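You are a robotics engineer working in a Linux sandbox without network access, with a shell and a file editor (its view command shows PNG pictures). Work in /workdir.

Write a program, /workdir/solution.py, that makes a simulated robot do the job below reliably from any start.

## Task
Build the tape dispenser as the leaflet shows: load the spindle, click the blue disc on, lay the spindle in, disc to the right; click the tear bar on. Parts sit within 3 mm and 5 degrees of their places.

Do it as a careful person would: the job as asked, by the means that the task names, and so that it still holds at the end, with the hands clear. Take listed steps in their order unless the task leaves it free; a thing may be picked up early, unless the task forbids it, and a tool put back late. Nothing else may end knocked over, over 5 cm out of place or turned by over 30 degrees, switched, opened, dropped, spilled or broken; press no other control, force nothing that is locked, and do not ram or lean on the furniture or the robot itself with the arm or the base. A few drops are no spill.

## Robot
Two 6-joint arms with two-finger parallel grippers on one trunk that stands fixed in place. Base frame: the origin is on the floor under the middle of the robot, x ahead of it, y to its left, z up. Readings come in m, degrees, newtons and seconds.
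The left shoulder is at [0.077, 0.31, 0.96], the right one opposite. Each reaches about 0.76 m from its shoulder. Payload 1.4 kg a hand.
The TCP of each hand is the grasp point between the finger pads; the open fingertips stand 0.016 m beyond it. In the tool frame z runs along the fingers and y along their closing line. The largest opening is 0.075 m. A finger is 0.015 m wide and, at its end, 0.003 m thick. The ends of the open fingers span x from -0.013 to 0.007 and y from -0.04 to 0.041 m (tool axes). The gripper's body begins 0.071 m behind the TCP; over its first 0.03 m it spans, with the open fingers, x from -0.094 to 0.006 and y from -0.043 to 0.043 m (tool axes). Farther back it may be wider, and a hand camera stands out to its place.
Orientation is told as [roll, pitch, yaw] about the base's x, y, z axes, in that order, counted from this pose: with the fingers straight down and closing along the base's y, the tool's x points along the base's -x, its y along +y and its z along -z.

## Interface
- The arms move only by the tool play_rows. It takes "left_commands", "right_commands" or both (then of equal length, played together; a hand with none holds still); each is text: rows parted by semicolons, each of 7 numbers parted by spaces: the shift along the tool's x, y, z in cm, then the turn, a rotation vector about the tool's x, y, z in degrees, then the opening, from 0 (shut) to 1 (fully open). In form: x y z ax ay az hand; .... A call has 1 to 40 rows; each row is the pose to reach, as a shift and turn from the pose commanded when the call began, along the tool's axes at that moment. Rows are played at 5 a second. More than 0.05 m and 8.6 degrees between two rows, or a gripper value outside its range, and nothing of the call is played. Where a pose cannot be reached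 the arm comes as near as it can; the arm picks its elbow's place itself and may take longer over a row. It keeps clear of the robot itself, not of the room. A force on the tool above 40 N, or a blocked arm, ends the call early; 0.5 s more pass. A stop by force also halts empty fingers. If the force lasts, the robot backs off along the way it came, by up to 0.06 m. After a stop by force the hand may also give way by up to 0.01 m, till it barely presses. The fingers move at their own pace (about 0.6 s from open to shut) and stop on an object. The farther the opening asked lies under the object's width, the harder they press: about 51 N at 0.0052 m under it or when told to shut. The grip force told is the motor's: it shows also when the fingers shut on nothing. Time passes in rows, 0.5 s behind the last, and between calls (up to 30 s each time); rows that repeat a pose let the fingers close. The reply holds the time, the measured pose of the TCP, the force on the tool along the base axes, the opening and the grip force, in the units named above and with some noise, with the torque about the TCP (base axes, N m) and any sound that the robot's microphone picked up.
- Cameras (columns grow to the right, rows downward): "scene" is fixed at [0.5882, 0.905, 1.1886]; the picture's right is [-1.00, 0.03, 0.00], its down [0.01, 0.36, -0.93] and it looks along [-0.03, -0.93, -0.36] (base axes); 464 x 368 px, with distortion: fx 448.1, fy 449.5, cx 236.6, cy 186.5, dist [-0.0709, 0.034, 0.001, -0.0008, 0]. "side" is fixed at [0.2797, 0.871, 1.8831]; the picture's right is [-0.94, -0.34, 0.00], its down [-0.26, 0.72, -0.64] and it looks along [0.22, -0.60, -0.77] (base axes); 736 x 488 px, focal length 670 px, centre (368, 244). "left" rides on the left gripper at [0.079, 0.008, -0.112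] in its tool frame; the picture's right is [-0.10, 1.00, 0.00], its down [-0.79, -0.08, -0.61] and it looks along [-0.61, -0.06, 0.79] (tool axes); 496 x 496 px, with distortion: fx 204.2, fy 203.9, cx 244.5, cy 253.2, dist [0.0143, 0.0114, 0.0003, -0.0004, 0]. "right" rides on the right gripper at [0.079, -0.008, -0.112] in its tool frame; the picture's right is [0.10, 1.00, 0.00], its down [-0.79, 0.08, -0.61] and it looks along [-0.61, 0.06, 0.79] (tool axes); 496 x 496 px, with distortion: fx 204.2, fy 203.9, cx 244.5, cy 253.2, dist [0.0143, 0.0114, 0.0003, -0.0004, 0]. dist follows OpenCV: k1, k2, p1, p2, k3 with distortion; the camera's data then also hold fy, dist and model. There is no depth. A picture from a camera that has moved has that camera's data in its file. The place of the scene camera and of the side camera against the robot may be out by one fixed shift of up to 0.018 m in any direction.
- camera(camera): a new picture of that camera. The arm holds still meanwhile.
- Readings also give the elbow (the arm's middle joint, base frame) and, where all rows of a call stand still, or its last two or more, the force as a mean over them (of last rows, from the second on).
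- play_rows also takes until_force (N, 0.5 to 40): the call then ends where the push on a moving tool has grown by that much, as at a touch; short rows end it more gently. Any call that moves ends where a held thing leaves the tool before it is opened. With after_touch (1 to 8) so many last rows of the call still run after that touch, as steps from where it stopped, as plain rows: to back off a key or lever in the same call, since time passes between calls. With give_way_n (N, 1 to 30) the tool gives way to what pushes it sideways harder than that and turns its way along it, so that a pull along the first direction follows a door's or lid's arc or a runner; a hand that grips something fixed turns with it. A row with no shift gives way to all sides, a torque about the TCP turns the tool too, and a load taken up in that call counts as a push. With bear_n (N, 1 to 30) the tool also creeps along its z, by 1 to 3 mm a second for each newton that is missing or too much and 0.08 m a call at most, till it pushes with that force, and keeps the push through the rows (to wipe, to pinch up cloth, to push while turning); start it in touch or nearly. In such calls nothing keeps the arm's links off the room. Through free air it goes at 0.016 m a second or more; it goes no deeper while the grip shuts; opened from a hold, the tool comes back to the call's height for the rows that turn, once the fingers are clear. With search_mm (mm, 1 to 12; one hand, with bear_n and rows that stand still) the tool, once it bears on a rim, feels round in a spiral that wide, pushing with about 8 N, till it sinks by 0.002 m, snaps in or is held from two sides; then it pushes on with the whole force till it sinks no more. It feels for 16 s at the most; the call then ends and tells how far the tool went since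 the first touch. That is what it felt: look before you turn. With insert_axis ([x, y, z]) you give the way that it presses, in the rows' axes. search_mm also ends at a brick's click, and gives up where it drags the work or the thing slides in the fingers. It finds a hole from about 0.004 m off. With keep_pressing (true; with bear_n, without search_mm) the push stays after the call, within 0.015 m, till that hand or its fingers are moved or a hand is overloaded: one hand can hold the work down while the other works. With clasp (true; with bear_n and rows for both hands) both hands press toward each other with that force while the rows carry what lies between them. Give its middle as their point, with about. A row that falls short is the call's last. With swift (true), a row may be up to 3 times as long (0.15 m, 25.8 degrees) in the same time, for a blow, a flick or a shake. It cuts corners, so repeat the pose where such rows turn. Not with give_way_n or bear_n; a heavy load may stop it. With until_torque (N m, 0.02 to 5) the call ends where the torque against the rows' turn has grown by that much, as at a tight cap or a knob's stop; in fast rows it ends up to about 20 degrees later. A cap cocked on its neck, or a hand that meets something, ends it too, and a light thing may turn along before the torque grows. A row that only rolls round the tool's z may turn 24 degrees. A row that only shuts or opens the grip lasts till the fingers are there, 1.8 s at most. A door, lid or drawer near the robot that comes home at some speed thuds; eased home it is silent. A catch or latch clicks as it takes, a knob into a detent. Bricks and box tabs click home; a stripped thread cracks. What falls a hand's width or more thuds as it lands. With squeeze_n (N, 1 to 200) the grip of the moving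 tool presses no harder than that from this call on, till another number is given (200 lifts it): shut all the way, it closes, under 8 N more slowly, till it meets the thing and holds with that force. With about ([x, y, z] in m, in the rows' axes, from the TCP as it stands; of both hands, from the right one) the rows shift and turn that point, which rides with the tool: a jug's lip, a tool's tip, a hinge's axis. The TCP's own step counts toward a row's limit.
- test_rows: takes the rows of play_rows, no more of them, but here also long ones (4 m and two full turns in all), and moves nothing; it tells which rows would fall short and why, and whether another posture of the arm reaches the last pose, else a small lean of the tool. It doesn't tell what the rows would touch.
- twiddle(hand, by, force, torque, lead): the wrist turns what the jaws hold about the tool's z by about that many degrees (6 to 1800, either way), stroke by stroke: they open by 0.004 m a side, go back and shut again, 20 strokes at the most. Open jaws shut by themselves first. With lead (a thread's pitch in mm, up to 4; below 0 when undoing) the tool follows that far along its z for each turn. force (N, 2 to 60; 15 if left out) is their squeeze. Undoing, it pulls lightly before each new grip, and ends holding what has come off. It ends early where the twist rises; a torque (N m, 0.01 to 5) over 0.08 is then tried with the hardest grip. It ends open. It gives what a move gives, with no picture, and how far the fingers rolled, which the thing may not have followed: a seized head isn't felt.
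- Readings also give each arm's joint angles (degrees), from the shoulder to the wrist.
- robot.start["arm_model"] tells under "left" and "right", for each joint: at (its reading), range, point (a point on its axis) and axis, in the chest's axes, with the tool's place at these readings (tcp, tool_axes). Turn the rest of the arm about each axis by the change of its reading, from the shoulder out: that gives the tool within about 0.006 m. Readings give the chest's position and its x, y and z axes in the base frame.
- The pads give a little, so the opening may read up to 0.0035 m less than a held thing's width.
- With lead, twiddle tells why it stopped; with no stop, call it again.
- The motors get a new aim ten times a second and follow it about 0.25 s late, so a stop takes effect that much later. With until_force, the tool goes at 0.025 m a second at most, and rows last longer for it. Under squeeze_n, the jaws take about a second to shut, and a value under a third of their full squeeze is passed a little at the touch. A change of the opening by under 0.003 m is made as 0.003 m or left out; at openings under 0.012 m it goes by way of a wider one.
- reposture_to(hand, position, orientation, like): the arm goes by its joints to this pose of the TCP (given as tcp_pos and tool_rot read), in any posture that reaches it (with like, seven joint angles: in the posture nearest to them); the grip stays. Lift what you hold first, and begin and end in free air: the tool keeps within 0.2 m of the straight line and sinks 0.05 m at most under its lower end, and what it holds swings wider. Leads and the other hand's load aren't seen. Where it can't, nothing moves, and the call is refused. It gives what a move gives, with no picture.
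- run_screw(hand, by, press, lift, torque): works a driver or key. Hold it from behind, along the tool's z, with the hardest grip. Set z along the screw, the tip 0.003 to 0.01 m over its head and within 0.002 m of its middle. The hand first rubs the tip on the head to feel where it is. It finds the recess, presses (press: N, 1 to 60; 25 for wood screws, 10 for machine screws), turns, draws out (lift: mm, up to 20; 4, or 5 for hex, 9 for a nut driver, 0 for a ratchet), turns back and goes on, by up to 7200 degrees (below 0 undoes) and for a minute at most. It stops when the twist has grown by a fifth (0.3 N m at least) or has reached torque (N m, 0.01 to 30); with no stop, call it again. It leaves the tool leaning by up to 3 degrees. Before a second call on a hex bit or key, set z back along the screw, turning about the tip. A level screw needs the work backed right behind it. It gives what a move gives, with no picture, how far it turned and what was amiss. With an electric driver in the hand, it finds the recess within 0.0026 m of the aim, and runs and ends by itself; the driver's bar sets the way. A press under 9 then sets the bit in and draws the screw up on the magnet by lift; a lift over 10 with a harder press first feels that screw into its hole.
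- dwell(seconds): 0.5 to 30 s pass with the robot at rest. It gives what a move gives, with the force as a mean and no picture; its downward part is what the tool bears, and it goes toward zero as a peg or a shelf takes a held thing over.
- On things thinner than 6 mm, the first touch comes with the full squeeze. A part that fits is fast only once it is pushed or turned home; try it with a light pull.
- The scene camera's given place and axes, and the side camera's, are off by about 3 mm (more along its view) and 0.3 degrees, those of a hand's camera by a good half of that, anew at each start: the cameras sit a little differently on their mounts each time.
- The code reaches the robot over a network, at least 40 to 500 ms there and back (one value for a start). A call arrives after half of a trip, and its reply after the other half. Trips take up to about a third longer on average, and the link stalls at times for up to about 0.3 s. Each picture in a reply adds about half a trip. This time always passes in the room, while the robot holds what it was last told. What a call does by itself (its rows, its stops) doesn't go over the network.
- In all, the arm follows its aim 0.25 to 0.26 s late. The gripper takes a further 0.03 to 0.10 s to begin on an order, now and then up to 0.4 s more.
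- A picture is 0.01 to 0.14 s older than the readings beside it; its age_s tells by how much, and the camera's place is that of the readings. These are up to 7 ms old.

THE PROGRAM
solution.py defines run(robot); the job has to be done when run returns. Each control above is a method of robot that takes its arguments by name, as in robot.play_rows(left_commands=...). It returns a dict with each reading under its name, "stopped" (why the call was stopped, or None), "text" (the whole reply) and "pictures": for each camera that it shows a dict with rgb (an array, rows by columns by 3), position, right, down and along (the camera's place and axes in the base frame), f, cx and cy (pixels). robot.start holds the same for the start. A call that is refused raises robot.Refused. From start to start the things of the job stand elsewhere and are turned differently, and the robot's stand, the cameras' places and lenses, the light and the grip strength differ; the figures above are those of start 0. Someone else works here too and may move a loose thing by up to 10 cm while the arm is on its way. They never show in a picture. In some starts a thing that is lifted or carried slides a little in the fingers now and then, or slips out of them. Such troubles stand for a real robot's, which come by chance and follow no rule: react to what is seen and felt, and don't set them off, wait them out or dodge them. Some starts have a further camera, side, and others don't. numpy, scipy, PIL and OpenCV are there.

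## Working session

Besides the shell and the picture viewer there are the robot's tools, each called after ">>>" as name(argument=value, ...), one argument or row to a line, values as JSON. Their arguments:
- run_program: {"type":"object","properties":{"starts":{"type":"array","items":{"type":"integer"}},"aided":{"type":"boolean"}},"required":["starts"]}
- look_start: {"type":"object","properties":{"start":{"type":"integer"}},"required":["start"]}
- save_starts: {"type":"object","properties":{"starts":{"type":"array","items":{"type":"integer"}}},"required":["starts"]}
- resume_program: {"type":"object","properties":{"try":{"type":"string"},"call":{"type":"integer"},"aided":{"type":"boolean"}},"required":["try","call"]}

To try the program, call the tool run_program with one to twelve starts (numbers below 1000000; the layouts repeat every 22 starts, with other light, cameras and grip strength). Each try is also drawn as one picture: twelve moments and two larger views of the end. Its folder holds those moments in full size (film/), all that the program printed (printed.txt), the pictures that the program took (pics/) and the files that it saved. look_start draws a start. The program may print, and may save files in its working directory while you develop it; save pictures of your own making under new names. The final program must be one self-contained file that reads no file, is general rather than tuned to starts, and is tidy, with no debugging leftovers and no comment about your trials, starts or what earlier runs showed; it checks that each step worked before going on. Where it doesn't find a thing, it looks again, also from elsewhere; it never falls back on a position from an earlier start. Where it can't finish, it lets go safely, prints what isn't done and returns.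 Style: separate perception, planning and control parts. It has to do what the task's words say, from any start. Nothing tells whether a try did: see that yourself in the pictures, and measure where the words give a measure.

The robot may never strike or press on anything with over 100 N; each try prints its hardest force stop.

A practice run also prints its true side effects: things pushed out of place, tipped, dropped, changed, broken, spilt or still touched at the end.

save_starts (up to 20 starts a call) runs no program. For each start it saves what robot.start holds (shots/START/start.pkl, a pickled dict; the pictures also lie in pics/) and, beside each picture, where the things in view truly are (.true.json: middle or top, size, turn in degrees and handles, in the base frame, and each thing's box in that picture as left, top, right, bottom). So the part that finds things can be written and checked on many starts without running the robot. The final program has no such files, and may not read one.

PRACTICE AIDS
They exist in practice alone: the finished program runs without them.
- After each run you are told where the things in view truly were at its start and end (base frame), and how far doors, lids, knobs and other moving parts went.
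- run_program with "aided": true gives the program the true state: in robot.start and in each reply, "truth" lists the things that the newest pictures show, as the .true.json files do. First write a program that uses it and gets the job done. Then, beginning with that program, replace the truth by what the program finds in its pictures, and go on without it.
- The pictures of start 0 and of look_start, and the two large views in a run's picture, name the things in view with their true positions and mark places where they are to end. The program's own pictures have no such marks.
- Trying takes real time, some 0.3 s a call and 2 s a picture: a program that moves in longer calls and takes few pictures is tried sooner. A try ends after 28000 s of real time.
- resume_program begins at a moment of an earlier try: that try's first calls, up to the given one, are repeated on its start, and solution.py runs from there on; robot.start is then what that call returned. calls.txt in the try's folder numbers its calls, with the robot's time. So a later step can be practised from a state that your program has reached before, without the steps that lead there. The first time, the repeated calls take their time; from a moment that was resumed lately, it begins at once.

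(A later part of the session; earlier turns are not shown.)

```bash
cd /workdir && wc -l src/*.py && cat src/g_arm.py
```

```text
   156 src/a_geometry.py
   276 src/b_models.py
   233 src/c_filter.py
   269 src/d_vision.py
   261 src/e_finder.py
   361 src/f_planning.py
   260 src/g_arm.py
   228 src/h_hands.py
   170 src/i_job.py
  2214 total


# ======================================================================================
# Control
# ======================================================================================

class Setback(Exception):
    """A step didn't go as planned; the job takes stock and tries again."""


class Arm:
    """Moves one arm by its joints, allowing for their friction and their softness."""

    STIFFNESS = np.array([250, 320, 400, 15, 17, 15])  # N m per radian
    # How far each joint rests behind its command after turning backward, and forward. Refined while working.
    LAG = np.array([[-0.25, -0.35, 0.0, -0.5, -0.6, -0.6], [0.25, 0.1, 0.55, 0.55, 0.6, 0.8]]) * DEG
    ROW_SHIFT, ROW_TURN, ROWS_PER_CALL = 0.04, 6 * DEG, 26
    PUSHES, HARDEST = (10, 18, 25, 31, 37, 43, 49, 55), 35

    def __init__(self, robot, scene, side):
        self.robot, self.scene, self.side, self.kinematics = robot, scene, side, scene.kinematics[side]
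        self.take(robot.start)
        self.command, self.command_known = self.angles, False
        self.opening, self.lag, self.preload, self.clicks = FULL_OPENING, self.LAG.copy(), np.zeros(6), 0
        self.hold, self.tries = NO_HOLD, 0

    @property
    def pose(self):
        return self.scene.pose(self.side)

    def take(self, reply):
        self.reading = read_pose(reply, self.side)
        self.angles = self.scene.read_arm(self.side, self.reading)
        self.force = np.array(reply.get(self.side + "_mean force", reply[self.side + "_contact_force"]))
        self.width = self.scene.opening[self.side] = reply[self.side + "_opening"]
        self.scene.flex(self.side, max(self.force[2] - 1.5, 0))

    def listen(self, reply):
        self.clicks += any(sound in str(reply.get("heard")) for sound in ("snap", "click"))

    def synchronise(self):
        """Rows count from the commanded pose, which a stop leaves unknown. This sets it anew, in free air."""
        if not self.command_known:
            position, command = self.reading[:3, 3], self.kinematics.solve(self.reading)
            orientation = Rotation.from_matrix(self.reading[:3, :3] @ DOWN).as_euler("xyz", degrees=True)
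            try:
                self.take(self.robot.reposture_to(hand=self.side, position=position.tolist(), orientation=orientation.tolist()))
            except self.robot.Refused:
                return
            self.command, self.command_known = command, True

    def play(self, commands, **options):
        for first in range(0, len(commands), self.ROWS_PER_CALL):
            part = np.array(commands[first:first + self.ROWS_PER_CALL])
            twists = twist_of(inverse(self.kinematics.forward(self.command)) @ self.kinematics.forward(part))
            rows = np.c_[twists[:, :3] * 100, twists[:, 3:] / DEG, np.full(len(part), self.opening / FULL_OPENING)]
            text = ";".join(" ".join(f"{value:.4f}" for value in row) for row in rows)
            reply = self.robot.play_rows(**{self.side + "_commands": text}, **options)
            self.take(reply)
            self.command = part[-1]
            self.listen(reply)
            if reply["stopped"]:
                raise self.halted(reply["stopped"])

    def halted(self, why):
        """Where the arm is halted, the robot takes that place as its command."""
        self.command, self.command_known, self.preload = self.angles, False, np.zeros(6)
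        return Setback(f"the {self.side} arm was halted: {why}")

    def timed(self, corners, pace):
        """One set of joint angles per row along the corners, starting and ending gently."""
        fine = np.concatenate([np.linspace(a, b, 20, endpoint=False) for a, b in zip(corners, corners[1:])] + [corners[-1:]])
        poses = self.kinematics.forward(fine)
        steps = twist_of(inverse(poses[:-1]) @ poses[1:])
        shifts, turns = np.linalg.norm(steps[:, :3], axis=1), np.linalg.norm(steps[:, 3:], axis=1)
        way = np.r_[0, np.cumsum(np.maximum(shifts / self.ROW_SHIFT, turns / self.ROW_TURN) + 1e-9)]
        time = np.linspace(0, 1, 3 + int(1.5 * way[-1] / pace))
        return np.stack([np.interp(way[-1] * time**2 * (3 - 2 * time), way, joint) for joint in fine.T], 1)

    def give(self, angles, force, point=ZERO):
        """How far the joints yield while a point that rides on the tool pushes with this force (base axes)."""
        return force @ self.kinematics.jacobian(angles, apply(self.kinematics.forward(angles), point))[:3] / self.STIFFNESS

    def move(self, corners, pace=1.0, push=ZERO):
        """Goes through these joint angles, and ends pushing with that force."""
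        path = self.timed(np.array([self.angles, *corners]), pace)
        preload = self.give(path[-1], push)
        rows = max(len(path), 2 + int(np.abs(preload - self.preload).max() / (1.5 * DEG)))
        path = np.stack([np.interp(np.linspace(0, len(path) - 1, rows), np.arange(len(path)), joint) for joint in path.T], 1)
        offset, commands = self.command - self.angles - self.preload, []
        for before, angles, extra in zip(path, path[1:], np.linspace(self.preload, preload, rows)[1:]):
            offset = np.clip(offset + 8 * (angles - before), *self.lag)
            commands.append(angles + offset + extra)
        self.preload = preload
        lead_in = np.linspace(self.command, commands[0], 2 + int(np.abs(commands[0] - self.command).max() / (1.5 * DEG)))
        self.play([*lead_in[1:-1], *commands, *commands[-1:] * 2])
        return np.isclose(offset, self.lag)

    def glide(self, corners, pace=1.0):
        """A move through free air; where it ends tells more about the joints' lag."""
        in_use = self.move(corners, pace)
        ends = self.kinematics.forward(np.array([corners[-1], self.angles]))
        if differ(*ends, 0.03, 9):
            raise self.halted("it doesn't get there")
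        self.command_known &= not differ(*ends, 0.01, 3)
        error = np.clip(corners[-1] - self.angles, -DEG, DEG)
        self.lag = np.clip(self.lag + (0.25 + 0.35 * in_use) * error * in_use.any(0), -3 * DEG, 3 * DEG)
        self.lag.sort(0)

    def line(self, tool):
        """Joint angles along the straight way to a pose."""
        start = self.scene.hand_at(self.side, self.angles)
        angles = self.scene.angles_for(self.side, start @ pose_of(np.linspace(0, twist_of(inverse(start) @ tool), 5)[1:]))
        if self.kinematics.margin(angles).min() < min(-5, self.kinematics.margin(self.angles)):
            raise Setback(f"out of the {self.side} arm's reach")
        return angles

    def miss(self, tool):
        """How far the hand is from a pose, in base axes: its shift and its turn."""
        return (twist_of(inverse(self.pose) @ tool).reshape(2, 3) @ self.pose[:3, :3].T).ravel()

    def settle(self, tool, within=(1.5 * MM, 2.5 * MM), tries=4, pace=0.4):
        """Goes straight to a pose and corrects till it is met, sideways and in height."""
        for _ in range(tries):
            self.glide(self.line(tool), pace)
            miss = self.miss(tool)
            if np.linalg.norm(miss[:2]) < within[0] and abs(miss[2]) < within[1] and np.linalg.norm(miss[3:]) < DEG:
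                break

    def straddle(self, tool, room):
        """Runs the open fingers in by short steps, anew from farther back if they stray too far for the room they have."""
        for _ in range(4):
            for back in (15 * MM, 8 * MM):
                self.glide(self.line(tool @ shift(z=-back)), 0.25)
                if abs((inverse(self.pose) @ tool)[1, 3]) > 0.6 * room:
                    break
            else:
                return self.settle(tool, tries=3, pace=0.25)
            self.glide(self.line(tool @ shift(z=-0.035)), 0.25)
        raise Setback(f"the {self.side} hand doesn't get in line")

    def relax(self):
        self.move([self.angles])

    def press(self, tool):
        """Pushes down at this pose, harder and harder till something clicks, and steers against drifting off."""
        clicks, aim = self.clicks, tool
        for force in self.PUSHES:
            if self.clicks == clicks and self.force[2] < self.HARDEST:
                self.move(self.line(aim)[-1:], 0.1, push=-force * Z)
                aim = shift(*np.clip(0.7 * self.miss(tool)[:2], -3 * MM, 3 * MM)) @ aim

    def grip(self, opening):
        self.opening = opening
        self.play([self.command] * 5)


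class Fitting:
    """Works a held thing into its seat by sight and touch. Offsets count from its place, along the parent's axes."""

    STEP, CLOSE, TRIES = 6 * MM, 1.5 * MM, 10
    TOUCH, THRUST = 3.5, 1.3  # newtons

    def __init__(self, hands, arm, name, seat, goal, end):
        self.hands, self.arm, self.scene = hands, arm, arm.scene
        self.name, self.seat, self.goal, self.end = name, seat, goal, end
        # The point of the thing that leads, how far it is kept aside, and how the thing leans about it.
        self.point, self.aside, self.lean = apply(goal, seat.middle), ZERO, pose()
        self.tight = np.array([X, Y])

    def tool(self, height):
        local = pose(p=self.point + self.aside + height * Z) @ self.lean @ pose(p=-self.point) @ self.goal
        return self.scene.pose(self.seat.parent) @ local @ self.scene.relative(self.arm.side, self.name)

    def offset(self):
        return apply(self.scene.relative(self.name, self.seat.parent) @ inverse(self.goal), self.point) - self.point

    def height(self):
        return self.offset()[2]

    def look(self):
        self.hands.confirm(self.arm, self.seat.parent)

    def go(self, height, pace=0.1, push=ZERO):
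        """Takes the thing to that height, where its leading point may push sideways with some force."""
        arm, tool, parent = self.arm, self.tool(height), self.scene.pose(self.seat.parent)
        path, point = arm.line(tool), apply(inverse(tool) @ parent, self.point + height * Z)
        arm.move(path + np.linspace(0, arm.give(path[-1], parent[:3, :3] @ push, point), len(path) + 1)[1:], pace)

    def aim(self, height):
        """Holds the thing at that height and corrects till it is seen to be in line."""
        for _ in range(3):
            self.arm.settle(self.tool(height), (self.seat.within, 2.5 * MM), tries=2)
            self.look()
            if np.linalg.norm(self.tight @ (self.offset() - self.aside)) < max(self.seat.within, MM):
                break

    def descend(self, bottom):
        """Lowers the thing step by step till it is there, or till even a full step brings it no lower."""
        floor = bottom - self.CLOSE
        while (before := self.height()) > bottom + self.CLOSE:
            self.go(max(floor, before - self.STEP))
            if self.arm.force[2] > self.TOUCH or not bottom + self.CLOSE < self.height() < before - self.CLOSE:
                self.look()
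                if self.height() > max(before - self.CLOSE, bottom + self.CLOSE):
                    if floor < before - self.STEP or self.arm.force[2] > 2 * self.TOUCH:
                        return False
                    floor = -FAR
        return True

    def sink(self, bottom):
        """Each time the thing is held up, lifts it off and tries again a little farther from the first aim."""
        aside, height = self.aside, self.seat.depth
        for k in range(self.TRIES):
            zigzag, spiral = [1.3 * (-1) ** k * (k // 2)], np.sqrt(max(k - 1, 0)) * np.array([np.cos(2.4 * k), np.sin(2.4 * k)])
            self.aside = aside + self.seat.within * np.dot(zigzag if len(self.tight) == 1 else spiral, self.tight)
            self.aim(height + 3.5 * MM)
            if self.descend(bottom):
                return
            height = self.height()
            self.go(height + 3 * MM)
        raise Setback(f"the {self.name} doesn't go in")

    def dip(self, entry):
        """Leans the thing so that one end leads."""
        self.point, self.aside, self.tight = self.point + self.end, -entry.inset * unit(self.end), np.cross(Z, unit(self.end))[None]
        self.lean = turn(self.tight[0], entry.lean)

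    def straighten(self, entry, bottom):
        """With the leading end in, slides it against the seat's end and rights the thing there.

        If the trailing end lands on the rim, the thing is pushed on under light pressure till that end drops in.
        """
        first, lean, push = self.height(), twist_of(self.lean), self.THRUST * np.sign(entry.inset) * unit(self.end)
        self.aside = self.offset() @ self.tight.T @ self.tight
        for share in (1, 0.65, 0.3, 0):
            self.lean = pose_of(share * lean)
            for effort in (1, 1.9):
                self.go(max(np.clip(first, self.height() - 4 * MM, self.height() - MM), bottom), 0.15, effort * push)
                if self.height() < first + self.CLOSE:
                    break
        self.point, self.aside, self.tight = apply(self.goal, self.seat.middle), ZERO, np.array([X, Y])
        self.look()

    def insert(self):
        """Takes the thing as far down as the fingers can go, which depends on how deep it sits in them."""
        seat, tools = self.seat, self.goal @ np.array([self.arm.hold.grip.tool, self.scene.relative(self.arm.side, self.name)])
        bottom = seat.short + (seat.parent == "spindle") * (tools[0, 2, 3] - tools[1, 2, 3])
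        enough = max(seat.enough, bottom)
        if seat.entry:
            scale = (1, 0.7, 1.3)[self.hands.jams[self.name] % 3]
            entry = seat.entry._replace(lean=scale * seat.entry.lean, bite=scale * seat.entry.bite)
            self.dip(entry)
            self.sink(seat.depth - entry.bite)
            self.straighten(entry, bottom)
        else:
            self.sink(enough)
        if not self.descend(bottom) and self.height() > enough + self.CLOSE:
            self.hands.jams[self.name] += 1
            raise Setback(f"the {self.name} sticks on its way in")
```

```bash
cd /workdir && cat src/h_hands.py src/i_job.py
```

```text
class Hands:
    """The skills of both arms: looking, picking up, carrying, letting go and pressing down."""

    # Places of the left hand, as x, y, z, pitch and inward yaw; the right hand's are mirrored.
    PARK = (0.24, 0.45, 1.05, -20, 25)
    LOOKOUTS = ((0.26, 0.22, 1.07, -25, 0), (0.40, 0.12, 1.02, -12, 10), (0.40, 0.36, 1.0, -20, 65), (0.25, 0.26, 1.0, 0, 0))

    def __init__(self, robot):
        self.robot, self.scene = robot, Scene(robot.start)
        self.planner = Planner(self.scene)
        self.arms = {side: Arm(robot, self.scene, side) for side in SIDES}
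        self.missed, self.origins, self.jams, self.searches = set(), {}, Counter(), 0

    def held(self, arm):
        """What is in the fingers, then all that rides on it."""
        return sorted(self.scene.riders(arm.side), key=lambda name: len(self.scene.ancestors(name)))

    def hold(self, arm):
        """How the arm holds its load: as planned, unless the thing has slid far."""
        tool, grip = self.scene.relative(arm.side, self.held(arm)[0]), arm.hold.grip
        if differ(grip.tool, tool, 6 * MM, 10):
            arm.hold = Hold(0, arm.side, grip._replace(tool=tool))
        return arm.hold._replace(cost=0)

    def look(self, arm, *wanted, options=()):
        reply, load = self.robot.camera(camera=arm.side), self.held(arm)[:1]
        arm.listen(reply)
        for name in load:
            self.scene.recall(name, arm.side)
        look = Look(self.scene, reply["pictures"][arm.side], arm.side).update(wanted, [*self.wobble(wanted), *options])
        for name in load:
            self.scene.note_slip(name, arm.side)
        self.missed = (self.missed - look.seen) | (look.missed & set(wanted))
        return look

    def wobble(self, wanted):
        """Options for a look at the standing spindle, which rocks. It may have dropped home, and so may its rings."""
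        scene, loaded = self.scene, self.scene.riders("spindle")
        if scene.nodes["spindle"].parent != "roll board" or not set(wanted) & set(loaded):
            return []
        height = misfit(scene, "spindle", SEATS["socket"])[0][2]
        poses = shift(z=[0, -height] if height > 5 * MM else [0]) @ scene.nodes["spindle"].local
        options = [("spindle", poses, spread(0.6, 0.7), 1.2)]
        hanging = [name for name in RINGS if name in loaded and not seated(scene, name, SEATS[name])]
        return options + [(name, [scene.nodes[name].local, SEATS[name].local], spread(0.7, 1.5)) for name in hanging]

    def confirm(self, arm, name):
        """Looks whether the thing is still about where the plan has it."""
        scene, before = self.scene, self.scene.relative(name, "table")
        for link in ([name] + scene.ancestors(name))[-2:-1]:
            scene.unsettle(link, 0.7, 0.4)
        if name in self.look(arm, *KINDS.keys() & {name}).missed:
            raise Setback(f"the {name} isn't where it was")
        if differ(before, scene.relative(name, "table"), 0.015, 15):
            raise Setback(f"the {name} has moved")

    def travel(self, arm, goal, opening=None):
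        """Takes the arm to these joint angles, round all that is in the way, and on the way sets the empty fingers."""
        arm.synchronise()
        keep = opening is None or self.held(arm)
        corners = self.planner.route(arm.side, arm.angles, goal, (arm.width, arm.width if keep else opening), self.held(arm))
        for k in range(1, len(corners)):
            if not keep and k >= len(corners) - 2:
                arm.opening = opening
            if not np.allclose(corners[k - 1], corners[k]):
                arm.glide(corners[k:k + 1])

    def station(self, arm, place):
        x, y, z, pitch, yaw = place
        goal = arm.kinematics.solve(tool_pose((x, SIGN[arm.side] * y, z), (0, pitch, -SIGN[arm.side] * yaw)))
        if np.abs(goal - arm.angles).max() > 3 * DEG:
            self.travel(arm, goal, FULL_OPENING)

    def use(self, side):
        """Parks the other arm and gives this one."""
        self.station(self.arms[SIDES[side == "left"]], self.PARK)
        return self.arms[side]

    def survey(self, wanted, views=1, first=0):
        """Looks from one place after another, from that many at least, till all these things have been seen."""
        missing, stops = set(wanted), deque(product(self.LOOKOUTS, SIDES))
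        stops.rotate(-first)
        for count, (place, side) in enumerate(stops, 1):
            arm = self.use(side)
            self.station(arm, place)
            missing -= self.look(arm, *wanted).seen
            missing |= self.missed & set(wanted)
            if not missing and count >= views:
                return
        self.scene.found -= missing & self.missed
        raise Setback("can't see the " + ", ".join(sorted(missing)))

    def close_up(self, name):
        """Takes a near look at the thing, or at the place where it was last. Unless it is plainly there, it counts as lost."""
        scene, point = self.scene, apply(self.scene.pose(name), KINDS[name].shape.middle)
        if view := self.planner.viewing(np.minimum(point, (FAR, FAR, TABLE_HEIGHT + 0.07))):
            arm = self.use(view[0])
            self.travel(arm, scene.angles_for(arm.side, view[1]), FULL_OPENING)
            if not self.look(arm, name).sure(name) and scene.nodes[name].parent == "table" and name not in FIXTURES:
                scene.found.discard(name)

    def search(self, lost):
        """Looks for these things where they were last, then everywhere, each time beginning elsewhere."""
        for name in sorted(lost & {*self.scene.known(), *self.origins}):
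            self.close_up(name)
        if lost := lost & (KINDS.keys() - self.scene.known() | self.missed):
            self.searches += 1
            self.survey(lost, first=3 * self.searches)

    def pick(self, name, hold):
        scene, grip, arm = self.scene, hold.grip, self.use(hold.side)
        self.travel(arm, scene.angles_for(arm.side, scene.pose(name) @ grip.tool @ shift(z=-STAND_OFF)), FULL_OPENING)
        self.confirm(arm, name)
        arm.opening = grip.opening
        arm.glide(arm.line(scene.pose(name) @ grip.tool @ shift(z=-0.024)), 0.25)
        self.confirm(arm, name)
        arm.straddle(scene.pose(name) @ grip.tool, (grip.opening - grip.width) / 2)
        arm.grip(0)
        if not -3.5 * MM < arm.width - grip.width < 2.5 * MM:
            raise Setback(f"the fingers didn't close on the {name}")
        self.origins[name] = Seat("table", scene.relative(name, "table"), 0.04, MM, 4 * MM)
        scene.grasp(name, arm.side, grip.tool)
        arm.hold, arm.tries = hold, 0
        self.look(arm)
        arm.move(arm.line(shift(z=LIFT) @ arm.pose), pace=0.3)
        self.look(arm)
        return arm

    def hover(self, arm, seat):
        """Brings the held thing over its seat."""
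        name = self.held(arm)[0]
        cost, goal, end = self.planner.placing(name, self.hold(arm), seat)
        if cost == np.inf:
            raise Setback(f"the {name} can't be put there as it is held")
        fitting = Fitting(self, arm, name, seat, goal, end)
        self.travel(arm, self.scene.angles_for(arm.side, fitting.tool(seat.depth + HOVER)))
        fitting.look()
        if name in BLIND_SLIDES and seat.entry:
            self.cross_check(arm)
        return fitting

    def cross_check(self, arm):
        """The other hand looks from the side whether the held thing has slid in a way that its own camera can't see."""
        scene, name, other = self.scene, self.held(arm)[0], self.arms[SIDES[arm.side == "left"]]
        if not self.held(other) and (tool := self.planner.side_view(other.side, name)) is not None:
            self.travel(other, scene.angles_for(other.side, tool), FULL_OPENING)
            ways, deviation = BLIND_SLIDES[name]
            if name not in self.look(other, options=[(name, scene.nodes[name].local @ ways, deviation)]).missed:
                scene.note_slip(name, arm.side, 2.5, 3)
            scene.recall(name, arm.side)
            self.station(other, self.PARK)

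    def put_down_plan(self, arm):
        """The hold and the place for getting rid of the arm's load; if need be, it goes back where it came from."""
        name = self.held(arm)[0]
        hold, place = self.planner.stopover(name, [self.hold(arm)])
        return (hold, place) if place else (self.hold(arm), self.origins[name])

    def let_go(self, arm):
        arm.relax()
        arm.grip(min(arm.width + 0.012, FULL_OPENING))
        arm.move(arm.line(arm.pose @ shift(z=-STAND_OFF)), pace=0.3)

    def release(self, fitting):
        offset, _, goal = misfit(self.scene, fitting.name, fitting.seat)
        self.scene.attach(fitting.name, fitting.seat.parent)
        self.let_go(fitting.arm)
        self.inspect(fitting.arm, fitting.name, fitting.seat, goal, offset[2])

    def inspect(self, arm, name, seat, goal, height):
        """Looks how far the thing has gone down from that height; a ring may also hang askew on the drum."""
        scene, deviation = self.scene, spread((0.7, 0.7, 3), (3, 3, 1))
        poses = shift(z=np.arange(0, max(height, 0) + 4 * MM, 6 * MM)) @ goal
        if name in RINGS and seat.parent == "spindle":
            askew = turn(turn(Z, [0, 90, 180, 270])[:, :3, 0], 14 if name == "spacer" else 5)
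            poses = np.r_[poses, (poses[2::2, None] @ askew).reshape(-1, 4, 4)]
            for below in RINGS[:RINGS.index(name)]:
                scene.put(below, "spindle", SEATS[below].local, spread(0.5, 0.5))
        scene.put(name, seat.parent, goal, deviation)
        look = self.look(arm, name, options=[(name, poses, deviation)])
        if name in look.missed or not entered(scene, name, seat):
            scene.attach(name, "table")
        elif scene.built_in(name) and seated(scene, name, seat):
            scene.put(name, seat.parent, goal, spread(0.5, 0.5 if seat.parent == "spindle" else 1))

    def tap(self, name, seat, click):
        """Presses the highest side of a thing down into its seat with the shut fingertips."""
        scene, point = self.scene, np.multiply(TAP_POINTS[name], MM)
        offset, _, goal = misfit(scene, name, seat)
        points, homes = (apply(scene.pose(seat.parent) @ T @ KINDS[name].symmetry, point)
                         for T in (scene.relative(name, seat.parent), goal))
        top = points[points[:, 2].argmax()]
        home = homes[np.linalg.norm(homes - top + offset[2] * Z, axis=1).argmin()]
        hold, drop = self.planner.tapping(name, home), max(top[2] - home[2], 0)
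        if hold.side is None or hold.cost == np.inf:
            raise Setback(f"no arm can get at the {name}")
        arm, tool = self.use(hold.side), scene.relative(name, seat.parent) @ hold.grip.tool

        def above(height):
            return shift(z=height) @ scene.pose(seat.parent) @ tool

        self.travel(arm, scene.angles_for(arm.side, above(drop + HOVER)), 0)
        self.confirm(arm, seat.parent)
        arm.settle(above(drop + 6 * MM), (MM, 2.5 * MM))
        for height in np.linspace(drop, -MM, 2 + int(drop / Fitting.STEP)):
            if arm.force[2] < 18:
                arm.move(arm.line(above(height)), 0.15)
        if click:
            arm.press(above(-MM))
        arm.move(arm.line(above(drop + HOVER)), 0.3)
        self.inspect(arm, name, seat, goal, offset[2])

    def recover(self):
        """After a setback: sees what is still in the fingers and takes the hands out of the work."""
        for arm in self.arms.values():
            self.planner.troubles[arm.side].append(arm.angles)
            for name in self.held(arm)[:1]:
                arm.grip(0)
                if arm.width < 2 * MM:
                    self.scene.attach(name, "table")
                    self.scene.found.discard(name)
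            if arm.pose[2, 3] < TABLE_HEIGHT + 0.19 and self.held(arm):
                arm.move([self.planner.raised(arm.side, arm.angles, arm.reading[2, 3] + LIFT)], pace=0.3)
            elif arm.pose[2, 3] < TABLE_HEIGHT + 0.19:
                arm.grip(min(max(arm.opening, arm.width + 0.012), FULL_OPENING))
                arm.move(arm.line(arm.pose @ shift(z=-STAND_OFF)), pace=0.3)


# Each step by its seat: what it is, and the parts that may go there.
STEPS = {
    "socket": ("stand the spindle in its socket", ("spindle",)),
    "left slot": ("stand a side plate in the left slot", PLATES),
    "right slot": ("stand a side plate in the right slot", PLATES),
    "red roll": ("put the red roll on the spindle", ("red roll",)),
    "spacer": ("put the spacer on the spindle", ("spacer",)),
    "yellow roll": ("put the yellow roll on the spindle", ("yellow roll",)),
    "boss": ("click the blue disc on", ("disc",)),
    "notches": ("lay the spindle in, disc to the right", ("spindle",)),
    "ridge": ("click the tear bar on", ("tear bar",)),
}
CLICKING = ("boss", "ridge")


class Job:
    """Always works at the first step that the scene shows to be undone."""

    ATTEMPTS, TAPS, TRIES_PER_GRIP = 14, 3, 3

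    def __init__(self, robot):
        self.robot, self.hands = robot, Hands(robot)
        self.scene, self.planner = self.hands.scene, self.hands.planner
        self.clicked, self.attempts, self.taps = set(), Counter(), Counter()

    def occupant(self, step):
        """The part that has entered the step's seat, if any."""
        scene, seat = self.scene, SEATS[step]
        for name in STEPS[step][1]:
            if name in scene.found - self.hands.missed and scene.nodes[name].parent not in SIDES and entered(scene, name, seat):
                if scene.nodes[name].parent != seat.parent:
                    scene.attach(name, seat.parent)
                return name
        return None

    def done(self, step):
        seat = SEATS[step]
        if step in CLICKING:
            return step in self.clicked
        if "boss" in self.clicked and seat.parent in ("spindle", "roll board"):
            return True
        if (name := self.occupant(step)) is None:
            return False
        left_to_next = abs(misfit(self.scene, name, seat)[0][2]) < seat.loose or name in RINGS and self.taps[name] == self.TAPS
        return left_to_next or seated(self.scene, name, seat)

    def undone(self):
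        return [step for step in STEPS if not self.done(step)]

    def bar_goes_first(self):
        """Whether the tear bar has to be set on its ridge now, since the laid-in spindle would wall that in."""
        waiting = self.scene.nodes["spindle"].parent in ("table", "roll board") and not self.occupant("ridge")
        return waiting and self.planner.walled_in("tear bar", SEATS["ridge"], "spindle", SEATS["notches"])

    def advance(self, step):
        """Does the next thing that the step needs."""
        if step == "notches" and self.bar_goes_first():
            self.work("ridge", click=False)
        else:
            self.work(step, step in CLICKING)

    def work(self, step, click):
        hands, seat = self.hands, SEATS[step]
        lost = {seat.parent, *STEPS[step][1]} & (KINDS.keys() - self.scene.known() | hands.missed)
        name = self.occupant(step)
        if lost:
            hands.search(lost)
        elif name in TAP_POINTS and self.taps[name] < self.TAPS:
            self.taps[name] += 1
            with self.listening(step, name):
                hands.tap(name, seat, click)
        elif STEPS[step][1] is PLATES and self.occupant("notches"):
            raise Setback("the spindle lies on the plates")
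        else:
            self.bring(step, click)

    @contextmanager
    def listening(self, step, name):
        """Notes whether the thing clicks into the step's seat meanwhile; if so, it is known to be home."""
        before = sum(arm.clicks for arm in self.hands.arms.values())
        try:
            yield
        finally:
            if step in CLICKING and sum(arm.clicks for arm in self.hands.arms.values()) > before:
                self.clicked.add(step)
                self.scene.put(name, SEATS[step].parent, misfit(self.scene, name, SEATS[step])[2], spread(0.3, 0.3))

    def plan(self, step):
        """Which part to take, how, and where to: into the step's seat or to a stopover."""
        hands, names, plans = self.hands, set(STEPS[step][1]), []
        spare = [SEATS["right slot"]] if step == "left slot" and not self.occupant("right slot") else []
        if step == "right slot":
            names.discard(self.occupant("left slot"))
        loads = {hands.held(arm)[0]: arm for arm in hands.arms.values() if hands.held(arm)}
        for name in sorted(names & {self.occupant(step)} or names & set(loads) or names):
            family = GRIPS["reel" if step == "notches" else name]
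            holds = [hands.hold(loads[name])] if name in loads else self.planner.pickings(name, family)
            plans.append((name, *self.planner.transfer(name, family, SEATS[step], holds, spare)))
        name, hold, place = min(plans, key=lambda plan: plan[1].cost)
        for other in loads:
            if other != name or hold is NO_HOLD or loads[other].tries >= self.TRIES_PER_GRIP:
                return other, *hands.put_down_plan(loads[other])
        return name, hold, place

    def bring(self, step, click):
        hands, (name, hold, place) = self.hands, self.plan(step)
        self.taps[name] = 0
        if hold is NO_HOLD:
            self.scene.unsettle(name, 2, 4)
            hands.close_up(name)
            raise Setback(f"found no way to take the {name}")
        arm = hands.arms[hold.side] if hands.held(hands.arms[hold.side]) else hands.pick(name, hold)
        arm.tries += 1
        fitting, clicks = hands.hover(hands.use(arm.side), place), arm.clicks
        try:
            with self.listening(step, name):
                fitting.insert()
                if click and place is SEATS[step] and arm.clicks == clicks:
                    with suppress(Setback):
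                        arm.press(fitting.tool(-MM))
        except Setback:
            if step not in self.clicked:
                raise
        if step in self.clicked:
            hands.let_go(arm)
        elif fitting.height() < fitting.seat.depth:
            hands.release(fitting)
        else:
            raise Setback(f"the {name} doesn't click")

    def attempt(self, action, *arguments):
        """Runs an action; if it meets a setback, says so and frees the hands."""
        try:
            action(*arguments)
        except (Setback, self.robot.Refused) as setback:
            print("Setback:", setback)
            with suppress(Setback, self.robot.Refused):
                self.hands.recover()

    def build(self):
        while (undone := self.undone()) and self.attempts[undone[0]] < self.ATTEMPTS:
            self.attempts[undone[0]] += 1
            self.attempt(self.advance, undone[0])

    def clear(self, arm):
        """Puts down what the arm still holds and parks it."""
        hands = self.hands
        if hands.held(arm):
            fitting = hands.hover(hands.use(arm.side), hands.put_down_plan(arm)[1])
            fitting.insert()
            hands.release(fitting)
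        hands.station(arm, hands.PARK)

    def run(self):
        self.attempt(self.hands.survey, KINDS, 6)
        self.attempt(self.hands.close_up, "tear bar")
        self.build()
        if not self.undone():
            self.attempt(self.hands.survey, ("base", "spindle", "tear bar", *PLATES), 2)
            self.build()
        for arm in 2 * list(self.hands.arms.values()):
            self.attempt(self.clear, arm)
        undone = [STEPS[step][0] for step in self.undone()]
        print("Not done: " + "; ".join(undone) if undone else "The tape dispenser is built.")


def run(robot):
    Job(robot).run()
```

```bash
cd /workdir && cat src/e_finder.py
```

```text
class Guesser:
    """Suggests poses on the table for one kind of thing from the colours in a picture."""

    def __init__(self, view, table, kind, fixture, others):
        self.view, self.table, self.kind, self.fixture = view, table, kind, fixture
        own = view.colours[..., kind.colours].max(-1)
        ground = view.colours[..., [CLOTH] if fixture else [CLOTH, WOOD, GREEN]].max(-1)
        # 1 for the kind's colour, -1 for what it would lie on, a little under 0 for other known things
        self.evidence = np.where(view.render(others) | view.beyond, -0.01, own - ground).astype("f4")

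    def spots(self, count):
        """Where the kind's colour gathers in a patch of about its size."""
        view, kind, radius = self.view, self.kind, self.kind.shape.radius
        spots, spokes = table_grid(radius / 6).reshape(-1, 3), turn(Z, np.arange(0, 360, 22.5))[:, :3, 0]

        def share(mask, *radii):
            ring = np.concatenate([spokes * radius * r for r in radii]) + apply(kind.rests[0], kind.shape.middle)
            pixels = view.project(apply(self.table, spots[:, None] + ring))
            return (view.lookup(cv2.GaussianBlur(mask.astype("f4"), (0, 0), 1.5), pixels) * view.shows(pixels)).mean(1)

        score = share(self.evidence > 0.3, 0.15, 0.35, 0.5, 0.65) * share(self.evidence < 0, 1.1, 1.3, 1.6) ** 4
        for _ in range(count):
            if score.max() > 0.01:
                yield (best := spots[score.argmax()])
                score[np.linalg.norm(spots - best, axis=1) < 1.2 * radius] = 0

    def match(self, T):
        """Slides the silhouette of the kind at pose T over the evidence. Gives the best score and its pose."""
        view, table, shape = self.view, self.table, self.kind.shape
        outline = view.project(apply(table @ T, self.kind.outline))
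        low, high = np.maximum(outline.min(0), -100), np.minimum(outline.max(0), view.size + 100)
        if (high - low).min() < 3:
            return 0, T
        step = np.sqrt(np.prod(high - low)) / 32
        gap = int(2 / step)
        border, slide = gap + 3, 24
        counts = ((high - low) / step).astype(int) + 2 * (border + slide) + 2
        grid = np.stack(np.meshgrid(*map(np.arange, counts)), -1) * step + low - (border + slide) * step
        inner = grid[slide:-slide, slide:-slide]
        covered = view.cast([(shape, table @ T)], view.rays(inner.reshape(-1, 2)))[2] >= 0
        covered = covered.reshape(inner.shape[:2]).astype("f4")
        surround = np.subtract(*(cv2.dilate(covered, np.ones((2 * width + 1,) * 2)) for width in (border, gap)))
        patch = cv2.remap(self.evidence, grid.astype("f4"), None, cv2.INTER_LINEAR)
        scores = cv2.matchTemplate(patch, covered, cv2.TM_CCORR) / (covered.sum() + 1)
        scores -= 0.8 * cv2.matchTemplate(np.maximum(patch + 0.3, 0), surround, cv2.TM_CCORR) / (surround.sum() + 1)
        offset = (np.array(np.unravel_index(scores.argmax(), scores.shape))[::-1] - slide) * step
        middle, eye = apply(T, shape.middle[None]), inverse(table)[:3, 3]
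        ray = view.rays(view.project(apply(table, middle)) + offset)[0] @ table[:3, :3]
        return scores.max(), pose(p=eye + ray * (middle[0, 2] - eye[2]) / min(ray[2], -0.05) - middle[0]) @ T

    def poses(self, spot):
        """The resting poses near a spot whose silhouettes fit best."""
        kind, rated, best = self.kind, [], []
        for rest in kind.rests:
            span = 360 / len(kind.symmetry) if abs(rest[2, 2]) > 0.99 else 360
            turns = pose(p=spot + (not self.fixture) * BOARD_TOP * MM * Z) @ turn(Z, np.arange(0, span, 15)) @ rest
            rough = sorted(map(self.match, turns), key=lambda item: -item[0])
            rated += [self.match(T) for _, T in rough[:12 if self.fixture else 4]]
        rated.sort(key=lambda item: -item[0])
        for score, T in rated:
            inside = all(low < x < high for x, (low, high) in zip(T[:2, 3], WORK_AREA))
            if inside and score > max(0.1, 0.6 * rated[0][0]) and not any(self.alike(T, other) for other in best):
                best.append(T)
        return best[:4]

    def alike(self, a, b):
        gap = twist_of(inverse(a) @ b @ self.kind.symmetry)
        near = np.linalg.norm(gap[:, :3], axis=1) < max(0.02, self.kind.shape.radius / 3)
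        return (near & (np.linalg.norm(gap[:, 3:], axis=1) < 25 * DEG)).any()


class Look:
    """Brings the scene up to date with one picture: follows known things and finds missing or moved ones."""

    ENOUGH_POINTS, DOUBTFUL, ABSENT, MOVED_BY = 20, 0.33, 0.15, 0.14

    def __init__(self, scene, picture, side):
        scene.read_arm(side, camera_pose(picture) @ inverse(scene.mounts[side]))
        self.scene, self.view = scene, View(picture, side, scene)
        self.fit, self.seen, self.missed = Fit(scene, self.view), set(), set()
        self.fingers = scene.opening[side] > FULL_OPENING - MM

    def update(self, wanted, options=()):
        """Afterwards, seen and missed hold the things that were and weren't where the scene has them.

        options: things that may have settled anew, each with the poses on its parent to choose from.
        """
        scene, fit = self.scene, self.fit
        needed = {link for name in (*wanted, *scene.riders(self.view.side)) for link in [name] + scene.ancestors(name)}
        if options:
            self.align([name for name in scene.known() if name not in scene.riders(options[0][0])])
        for option in options:
            self.choose(*option)
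        start = fit.save()
        self.align(scene.known())
        doubtful = [name for name in scene.known() if (name in wanted or not scene.built_in(name)) and self.doubted(name)]
        if doubtful:
            fit.restore(start)
            self.align([name for name in scene.known() if name not in doubtful])
        for name in sorted(doubtful, key=lambda name: (len(scene.ancestors(name)), name not in FIXTURES)):
            if self.doubted(name) and not (self.follow(name) or self.trace(name) if name in needed else self.moved(name)):
                self.missed.add(name)
        for name in KINDS:
            if name in wanted and name not in scene.found and (name not in PLATES or "plate board" in scene.found):
                self.relocate(name)
        if "tear bar" in set(wanted) & scene.found - self.missed and scene.nodes["tear bar"].parent == "table":
            self.find_blade()
        fit.drop(self.missed)
        fit.run([name for name in scene.known() if name not in self.missed], 2, self.fingers)
        fit.commit()
        self.map_cloth()
        counts = {name: len(edges.points) for name, edges in fit.matched.items()}
        self.seen = {name for name in scene.known() if name not in self.missed
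                     and sum(counts.get(rider, 0) for rider in scene.riders(name)) >= self.ENOUGH_POINTS}
        return self

    def map_cloth(self):
        scene, view = self.scene, self.view
        points = apply(scene.relative("table", view.camera), scene.cells)
        pixels = view.project(points)
        in_sight = (points[..., 2] > 0.05) & view.shows(pixels, 4) & ~view.lookup(view.hidden, pixels)
        cloth = in_sight & (view.lookup(view.colours, pixels)[..., CLOTH] > 0.5)
        scene.cloth |= cloth
        scene.top |= np.logical_or.accumulate(cloth & (scene.cells[..., 0] < scene.pose(view.camera)[0, 3]), 1)

    def align(self, names):
        def vague(name):
            T = self.scene.relative(name, self.view.camera)
            blur = np.sqrt(np.trace(self.scene.uncertainty(name, self.view.camera)[:3, :3])) / np.linalg.norm(T[:3, 3])
            return blur > 0.025 and self.view.shows(self.view.project(T[:3, 3]))

        self.fit.run(names, 0 if any(map(vague, names)) else 1, self.fingers)

    def doubted(self, name):
        support = self.fit.support(self.scene.riders(name))
        return len(support) >= self.ENOUGH_POINTS and support.mean() < self.DOUBTFUL

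    def sure(self, name):
        """Grey and black things need more proof than coloured ones, since much else looks like them."""
        support = self.fit.support(self.scene.riders(name))
        needed = 0.5 if name in FIXTURES or KINDS[name].colours[0] in (BLACK, GREY, CREAM) else 0.38
        return len(support) >= self.ENOUGH_POINTS and support.sum() > needed * (len(support) + 5)

    def merit(self, name):
        return np.sum(self.fit.support(self.scene.riders(name), creases=True) - 0.3)

    def follow(self, name):
        """Tries whether the thing has only shifted a little."""
        scene, fit, before = self.scene, self.fit, self.fit.save()
        for stage, size in ((1, 5), (0, 15)):
            if scene.nodes[name].parent in SIDES:
                scene.slide(name, size / 2, size)
            else:
                scene.unsettle(name, size, size)
            fit.run(scene.riders(name), stage)
            if self.sure(name):
                return True
            fit.restore(before)
        return False

    def trace(self, name):
        """Looks for a thing that isn't where it was: swung in the fingers, or put elsewhere."""
        scene, fit, before = self.scene, self.fit, self.fit.save()
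        if scene.nodes[name].parent not in SIDES:
            return self.relocate(name)
        self.choose(name, turn(Y, np.arange(-60, 61, 15)) @ scene.nodes[name].local, spread(4, 5))
        if not (found := self.sure(name)):
            fit.restore(before)
        return found

    def moved(self, name):
        """Looks nearby for a thing that isn't needed now, but only if it is plainly gone."""
        scene, support = self.scene, self.fit.support(self.scene.riders(name))
        gone = len(support) >= self.ENOUGH_POINTS * (4 if name in FIXTURES else 1) and support.mean() < self.ABSENT
        return gone and scene.nodes[name].parent == "table" and self.relocate(name, scene.pose(name)[:2, 3])

    def choose(self, name, poses, deviation, favour=1.0):
        """Tries the thing at each of these poses and keeps the one that fits best; the first may be favoured."""
        scene, fit, rated = self.scene, self.fit, []
        before = fit.save()
        for T in poses:
            fit.restore(before)
            fit.put(name, scene.nodes[name].parent, T, deviation)
            fit.run(scene.riders(name))
            rated.append((self.merit(name) * (1 if rated else favour), fit.save()))
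        fit.restore(max(rated, key=lambda item: item[0])[1])

    def relocate(self, name, near=None):
        """Tries the thing wherever the colours suggest, or only near a spot, and keeps the best sure pose."""
        scene, fit, before, fixture = self.scene, self.fit, self.fit.save(), name in FIXTURES
        group = [name] + scene.riders(name)
        others = [body for other, body in fit.bodies().items() if other not in group and (fixture or other not in FIXTURES)]
        kind = REEL if name == "spindle" == scene.nodes["disc"].parent else KINDS[name]
        guesser = Guesser(self.view, scene.relative("table", self.view.camera), kind, fixture, others)
        fit.drop(group)
        fresh, best = fit.save(), (0, before)
        for spot in guesser.spots(2 if fixture else 4):
            for T in guesser.poses(spot) if near is None or np.linalg.norm(spot[:2] - near) < self.MOVED_BY else ():
                fit.restore(fresh)
                fit.put(name, "table", T, slack(name, T, 20, 6))
                if name == "plate board":
                    self.fill_holder()
                fit.run(scene.riders(name), 0 if fixture else 1)
                if self.sure(name) and not (self.taken(name) or self.pale(name)) and (merit := self.merit(name)) > best[0]:
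                    best = merit, fit.save()
        fit.restore(best[1])
        return best[1] is not before

    def taken(self, name):
        """Whether the thing would stand in the air, in the place of another, or in that of the leaflet."""
        scene, T = self.scene, self.scene.relative(name, "table")
        middle = apply(T, KINDS[name].shape.middle)
        rivals = [other for other in scene.known() if (other in FIXTURES) == (name in FIXTURES) and other not in scene.riders(name)]
        gaps = [np.linalg.norm(apply(scene.relative(other, "table"), KINDS[other].shape.middle) - middle) for other in rivals]
        afloat = abs(apply(T, KINDS[name].outline)[:, 2].min() - 0.012) > 0.035
        return afloat or min(gaps, default=1) < 0.008 or middle[0] > scene.back() + 0.04

    def pale(self, name):
        """Whether a black thing would have no part that is as dark as the cloth."""
        view, cloth = self.view, self.view.colours[..., CLOTH] > 0.5
        if BLACK not in KINDS[name].colours or not cloth.any():
            return False
        light = view.rgb[view.render([self.fit.bodies()[name]], 2) & ~view.hidden, 1]
        return np.sum(light < 1.07 * np.median(view.rgb[cloth, 1])) <= len(light) / 4

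    def fill_holder(self):
        for name, side in zip(PLATES, (1, -1)):
            if name not in self.scene.found:
                self.fit.put(name, "plate board", shift(HOLDER_X * MM, side * HOLDER_Y * MM, BOARD_TOP * MM), spread(0.5, 1))

    def teeth(self):
        """How strongly the picture ripples where the blade's teeth should be, less what a close view must show."""
        view, bodies, along = self.view, self.fit.bodies(), np.linspace(-30, 30, 90)
        points = apply(bodies["tear bar"][1], np.outer(along * MM, Y) + (BLADE_TOP - 1) * MM * Z)
        pixels = view.project(points)
        reach = view.cast(list(bodies.values()), view.rays(pixels))[0]
        in_sight = np.mean((reach > np.linalg.norm(points, axis=1) - 3 * MM) & view.shows(pixels))
        span = pixels[-1] - pixels[0]
        lines = pixels + np.arange(-2, 3)[:, None, None] * unit(span[::-1] * (1, -1))
        light = np.log(cv2.remap(view.rgb, lines.astype("f4"), None, cv2.INTER_CUBIC).clip(0) + 6)
        wave = np.hanning(len(along)) * np.exp(2j * np.pi * along / TOOTH)
        ripple = np.abs(wave @ (light - light.mean(1, keepdims=True))).max() * 4 / len(along)
        return ripple - 0.04 * in_sight * (np.linalg.norm(span) > 55)

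    def find_blade(self):
        """The bar's outline is nearly the same on each long side, so the blade has to tell how it lies."""
        scene, fit, name = self.scene, self.fit, "tear bar"
        if len(fit.support([name])) < self.ENOUGH_POINTS or self.teeth() > 0.04:
            return
        start, now = fit.save(), scene.nodes[name].local @ BAR_AXIS
        best, least = (self.teeth() + 0.015, start), max(fit.support([name]).mean() - 0.2, self.DOUBTFUL)
        level = pose(frame(now[:3, 1], Z, (1, 2)), now[:3, 3])
        for T in level @ turn(Y, [0, 90, -90]) @ inverse(BAR_AXIS):
            fit.restore(start)
            fit.put(name, "table", T, spread(4, (6, 2.5, 6)))
            fit.run([name])
            if np.sum(fit.support([name]) - least) > 0 and (teeth := self.teeth()) > best[0]:
                best = teeth, fit.save()
        fit.restore(best[1])
```

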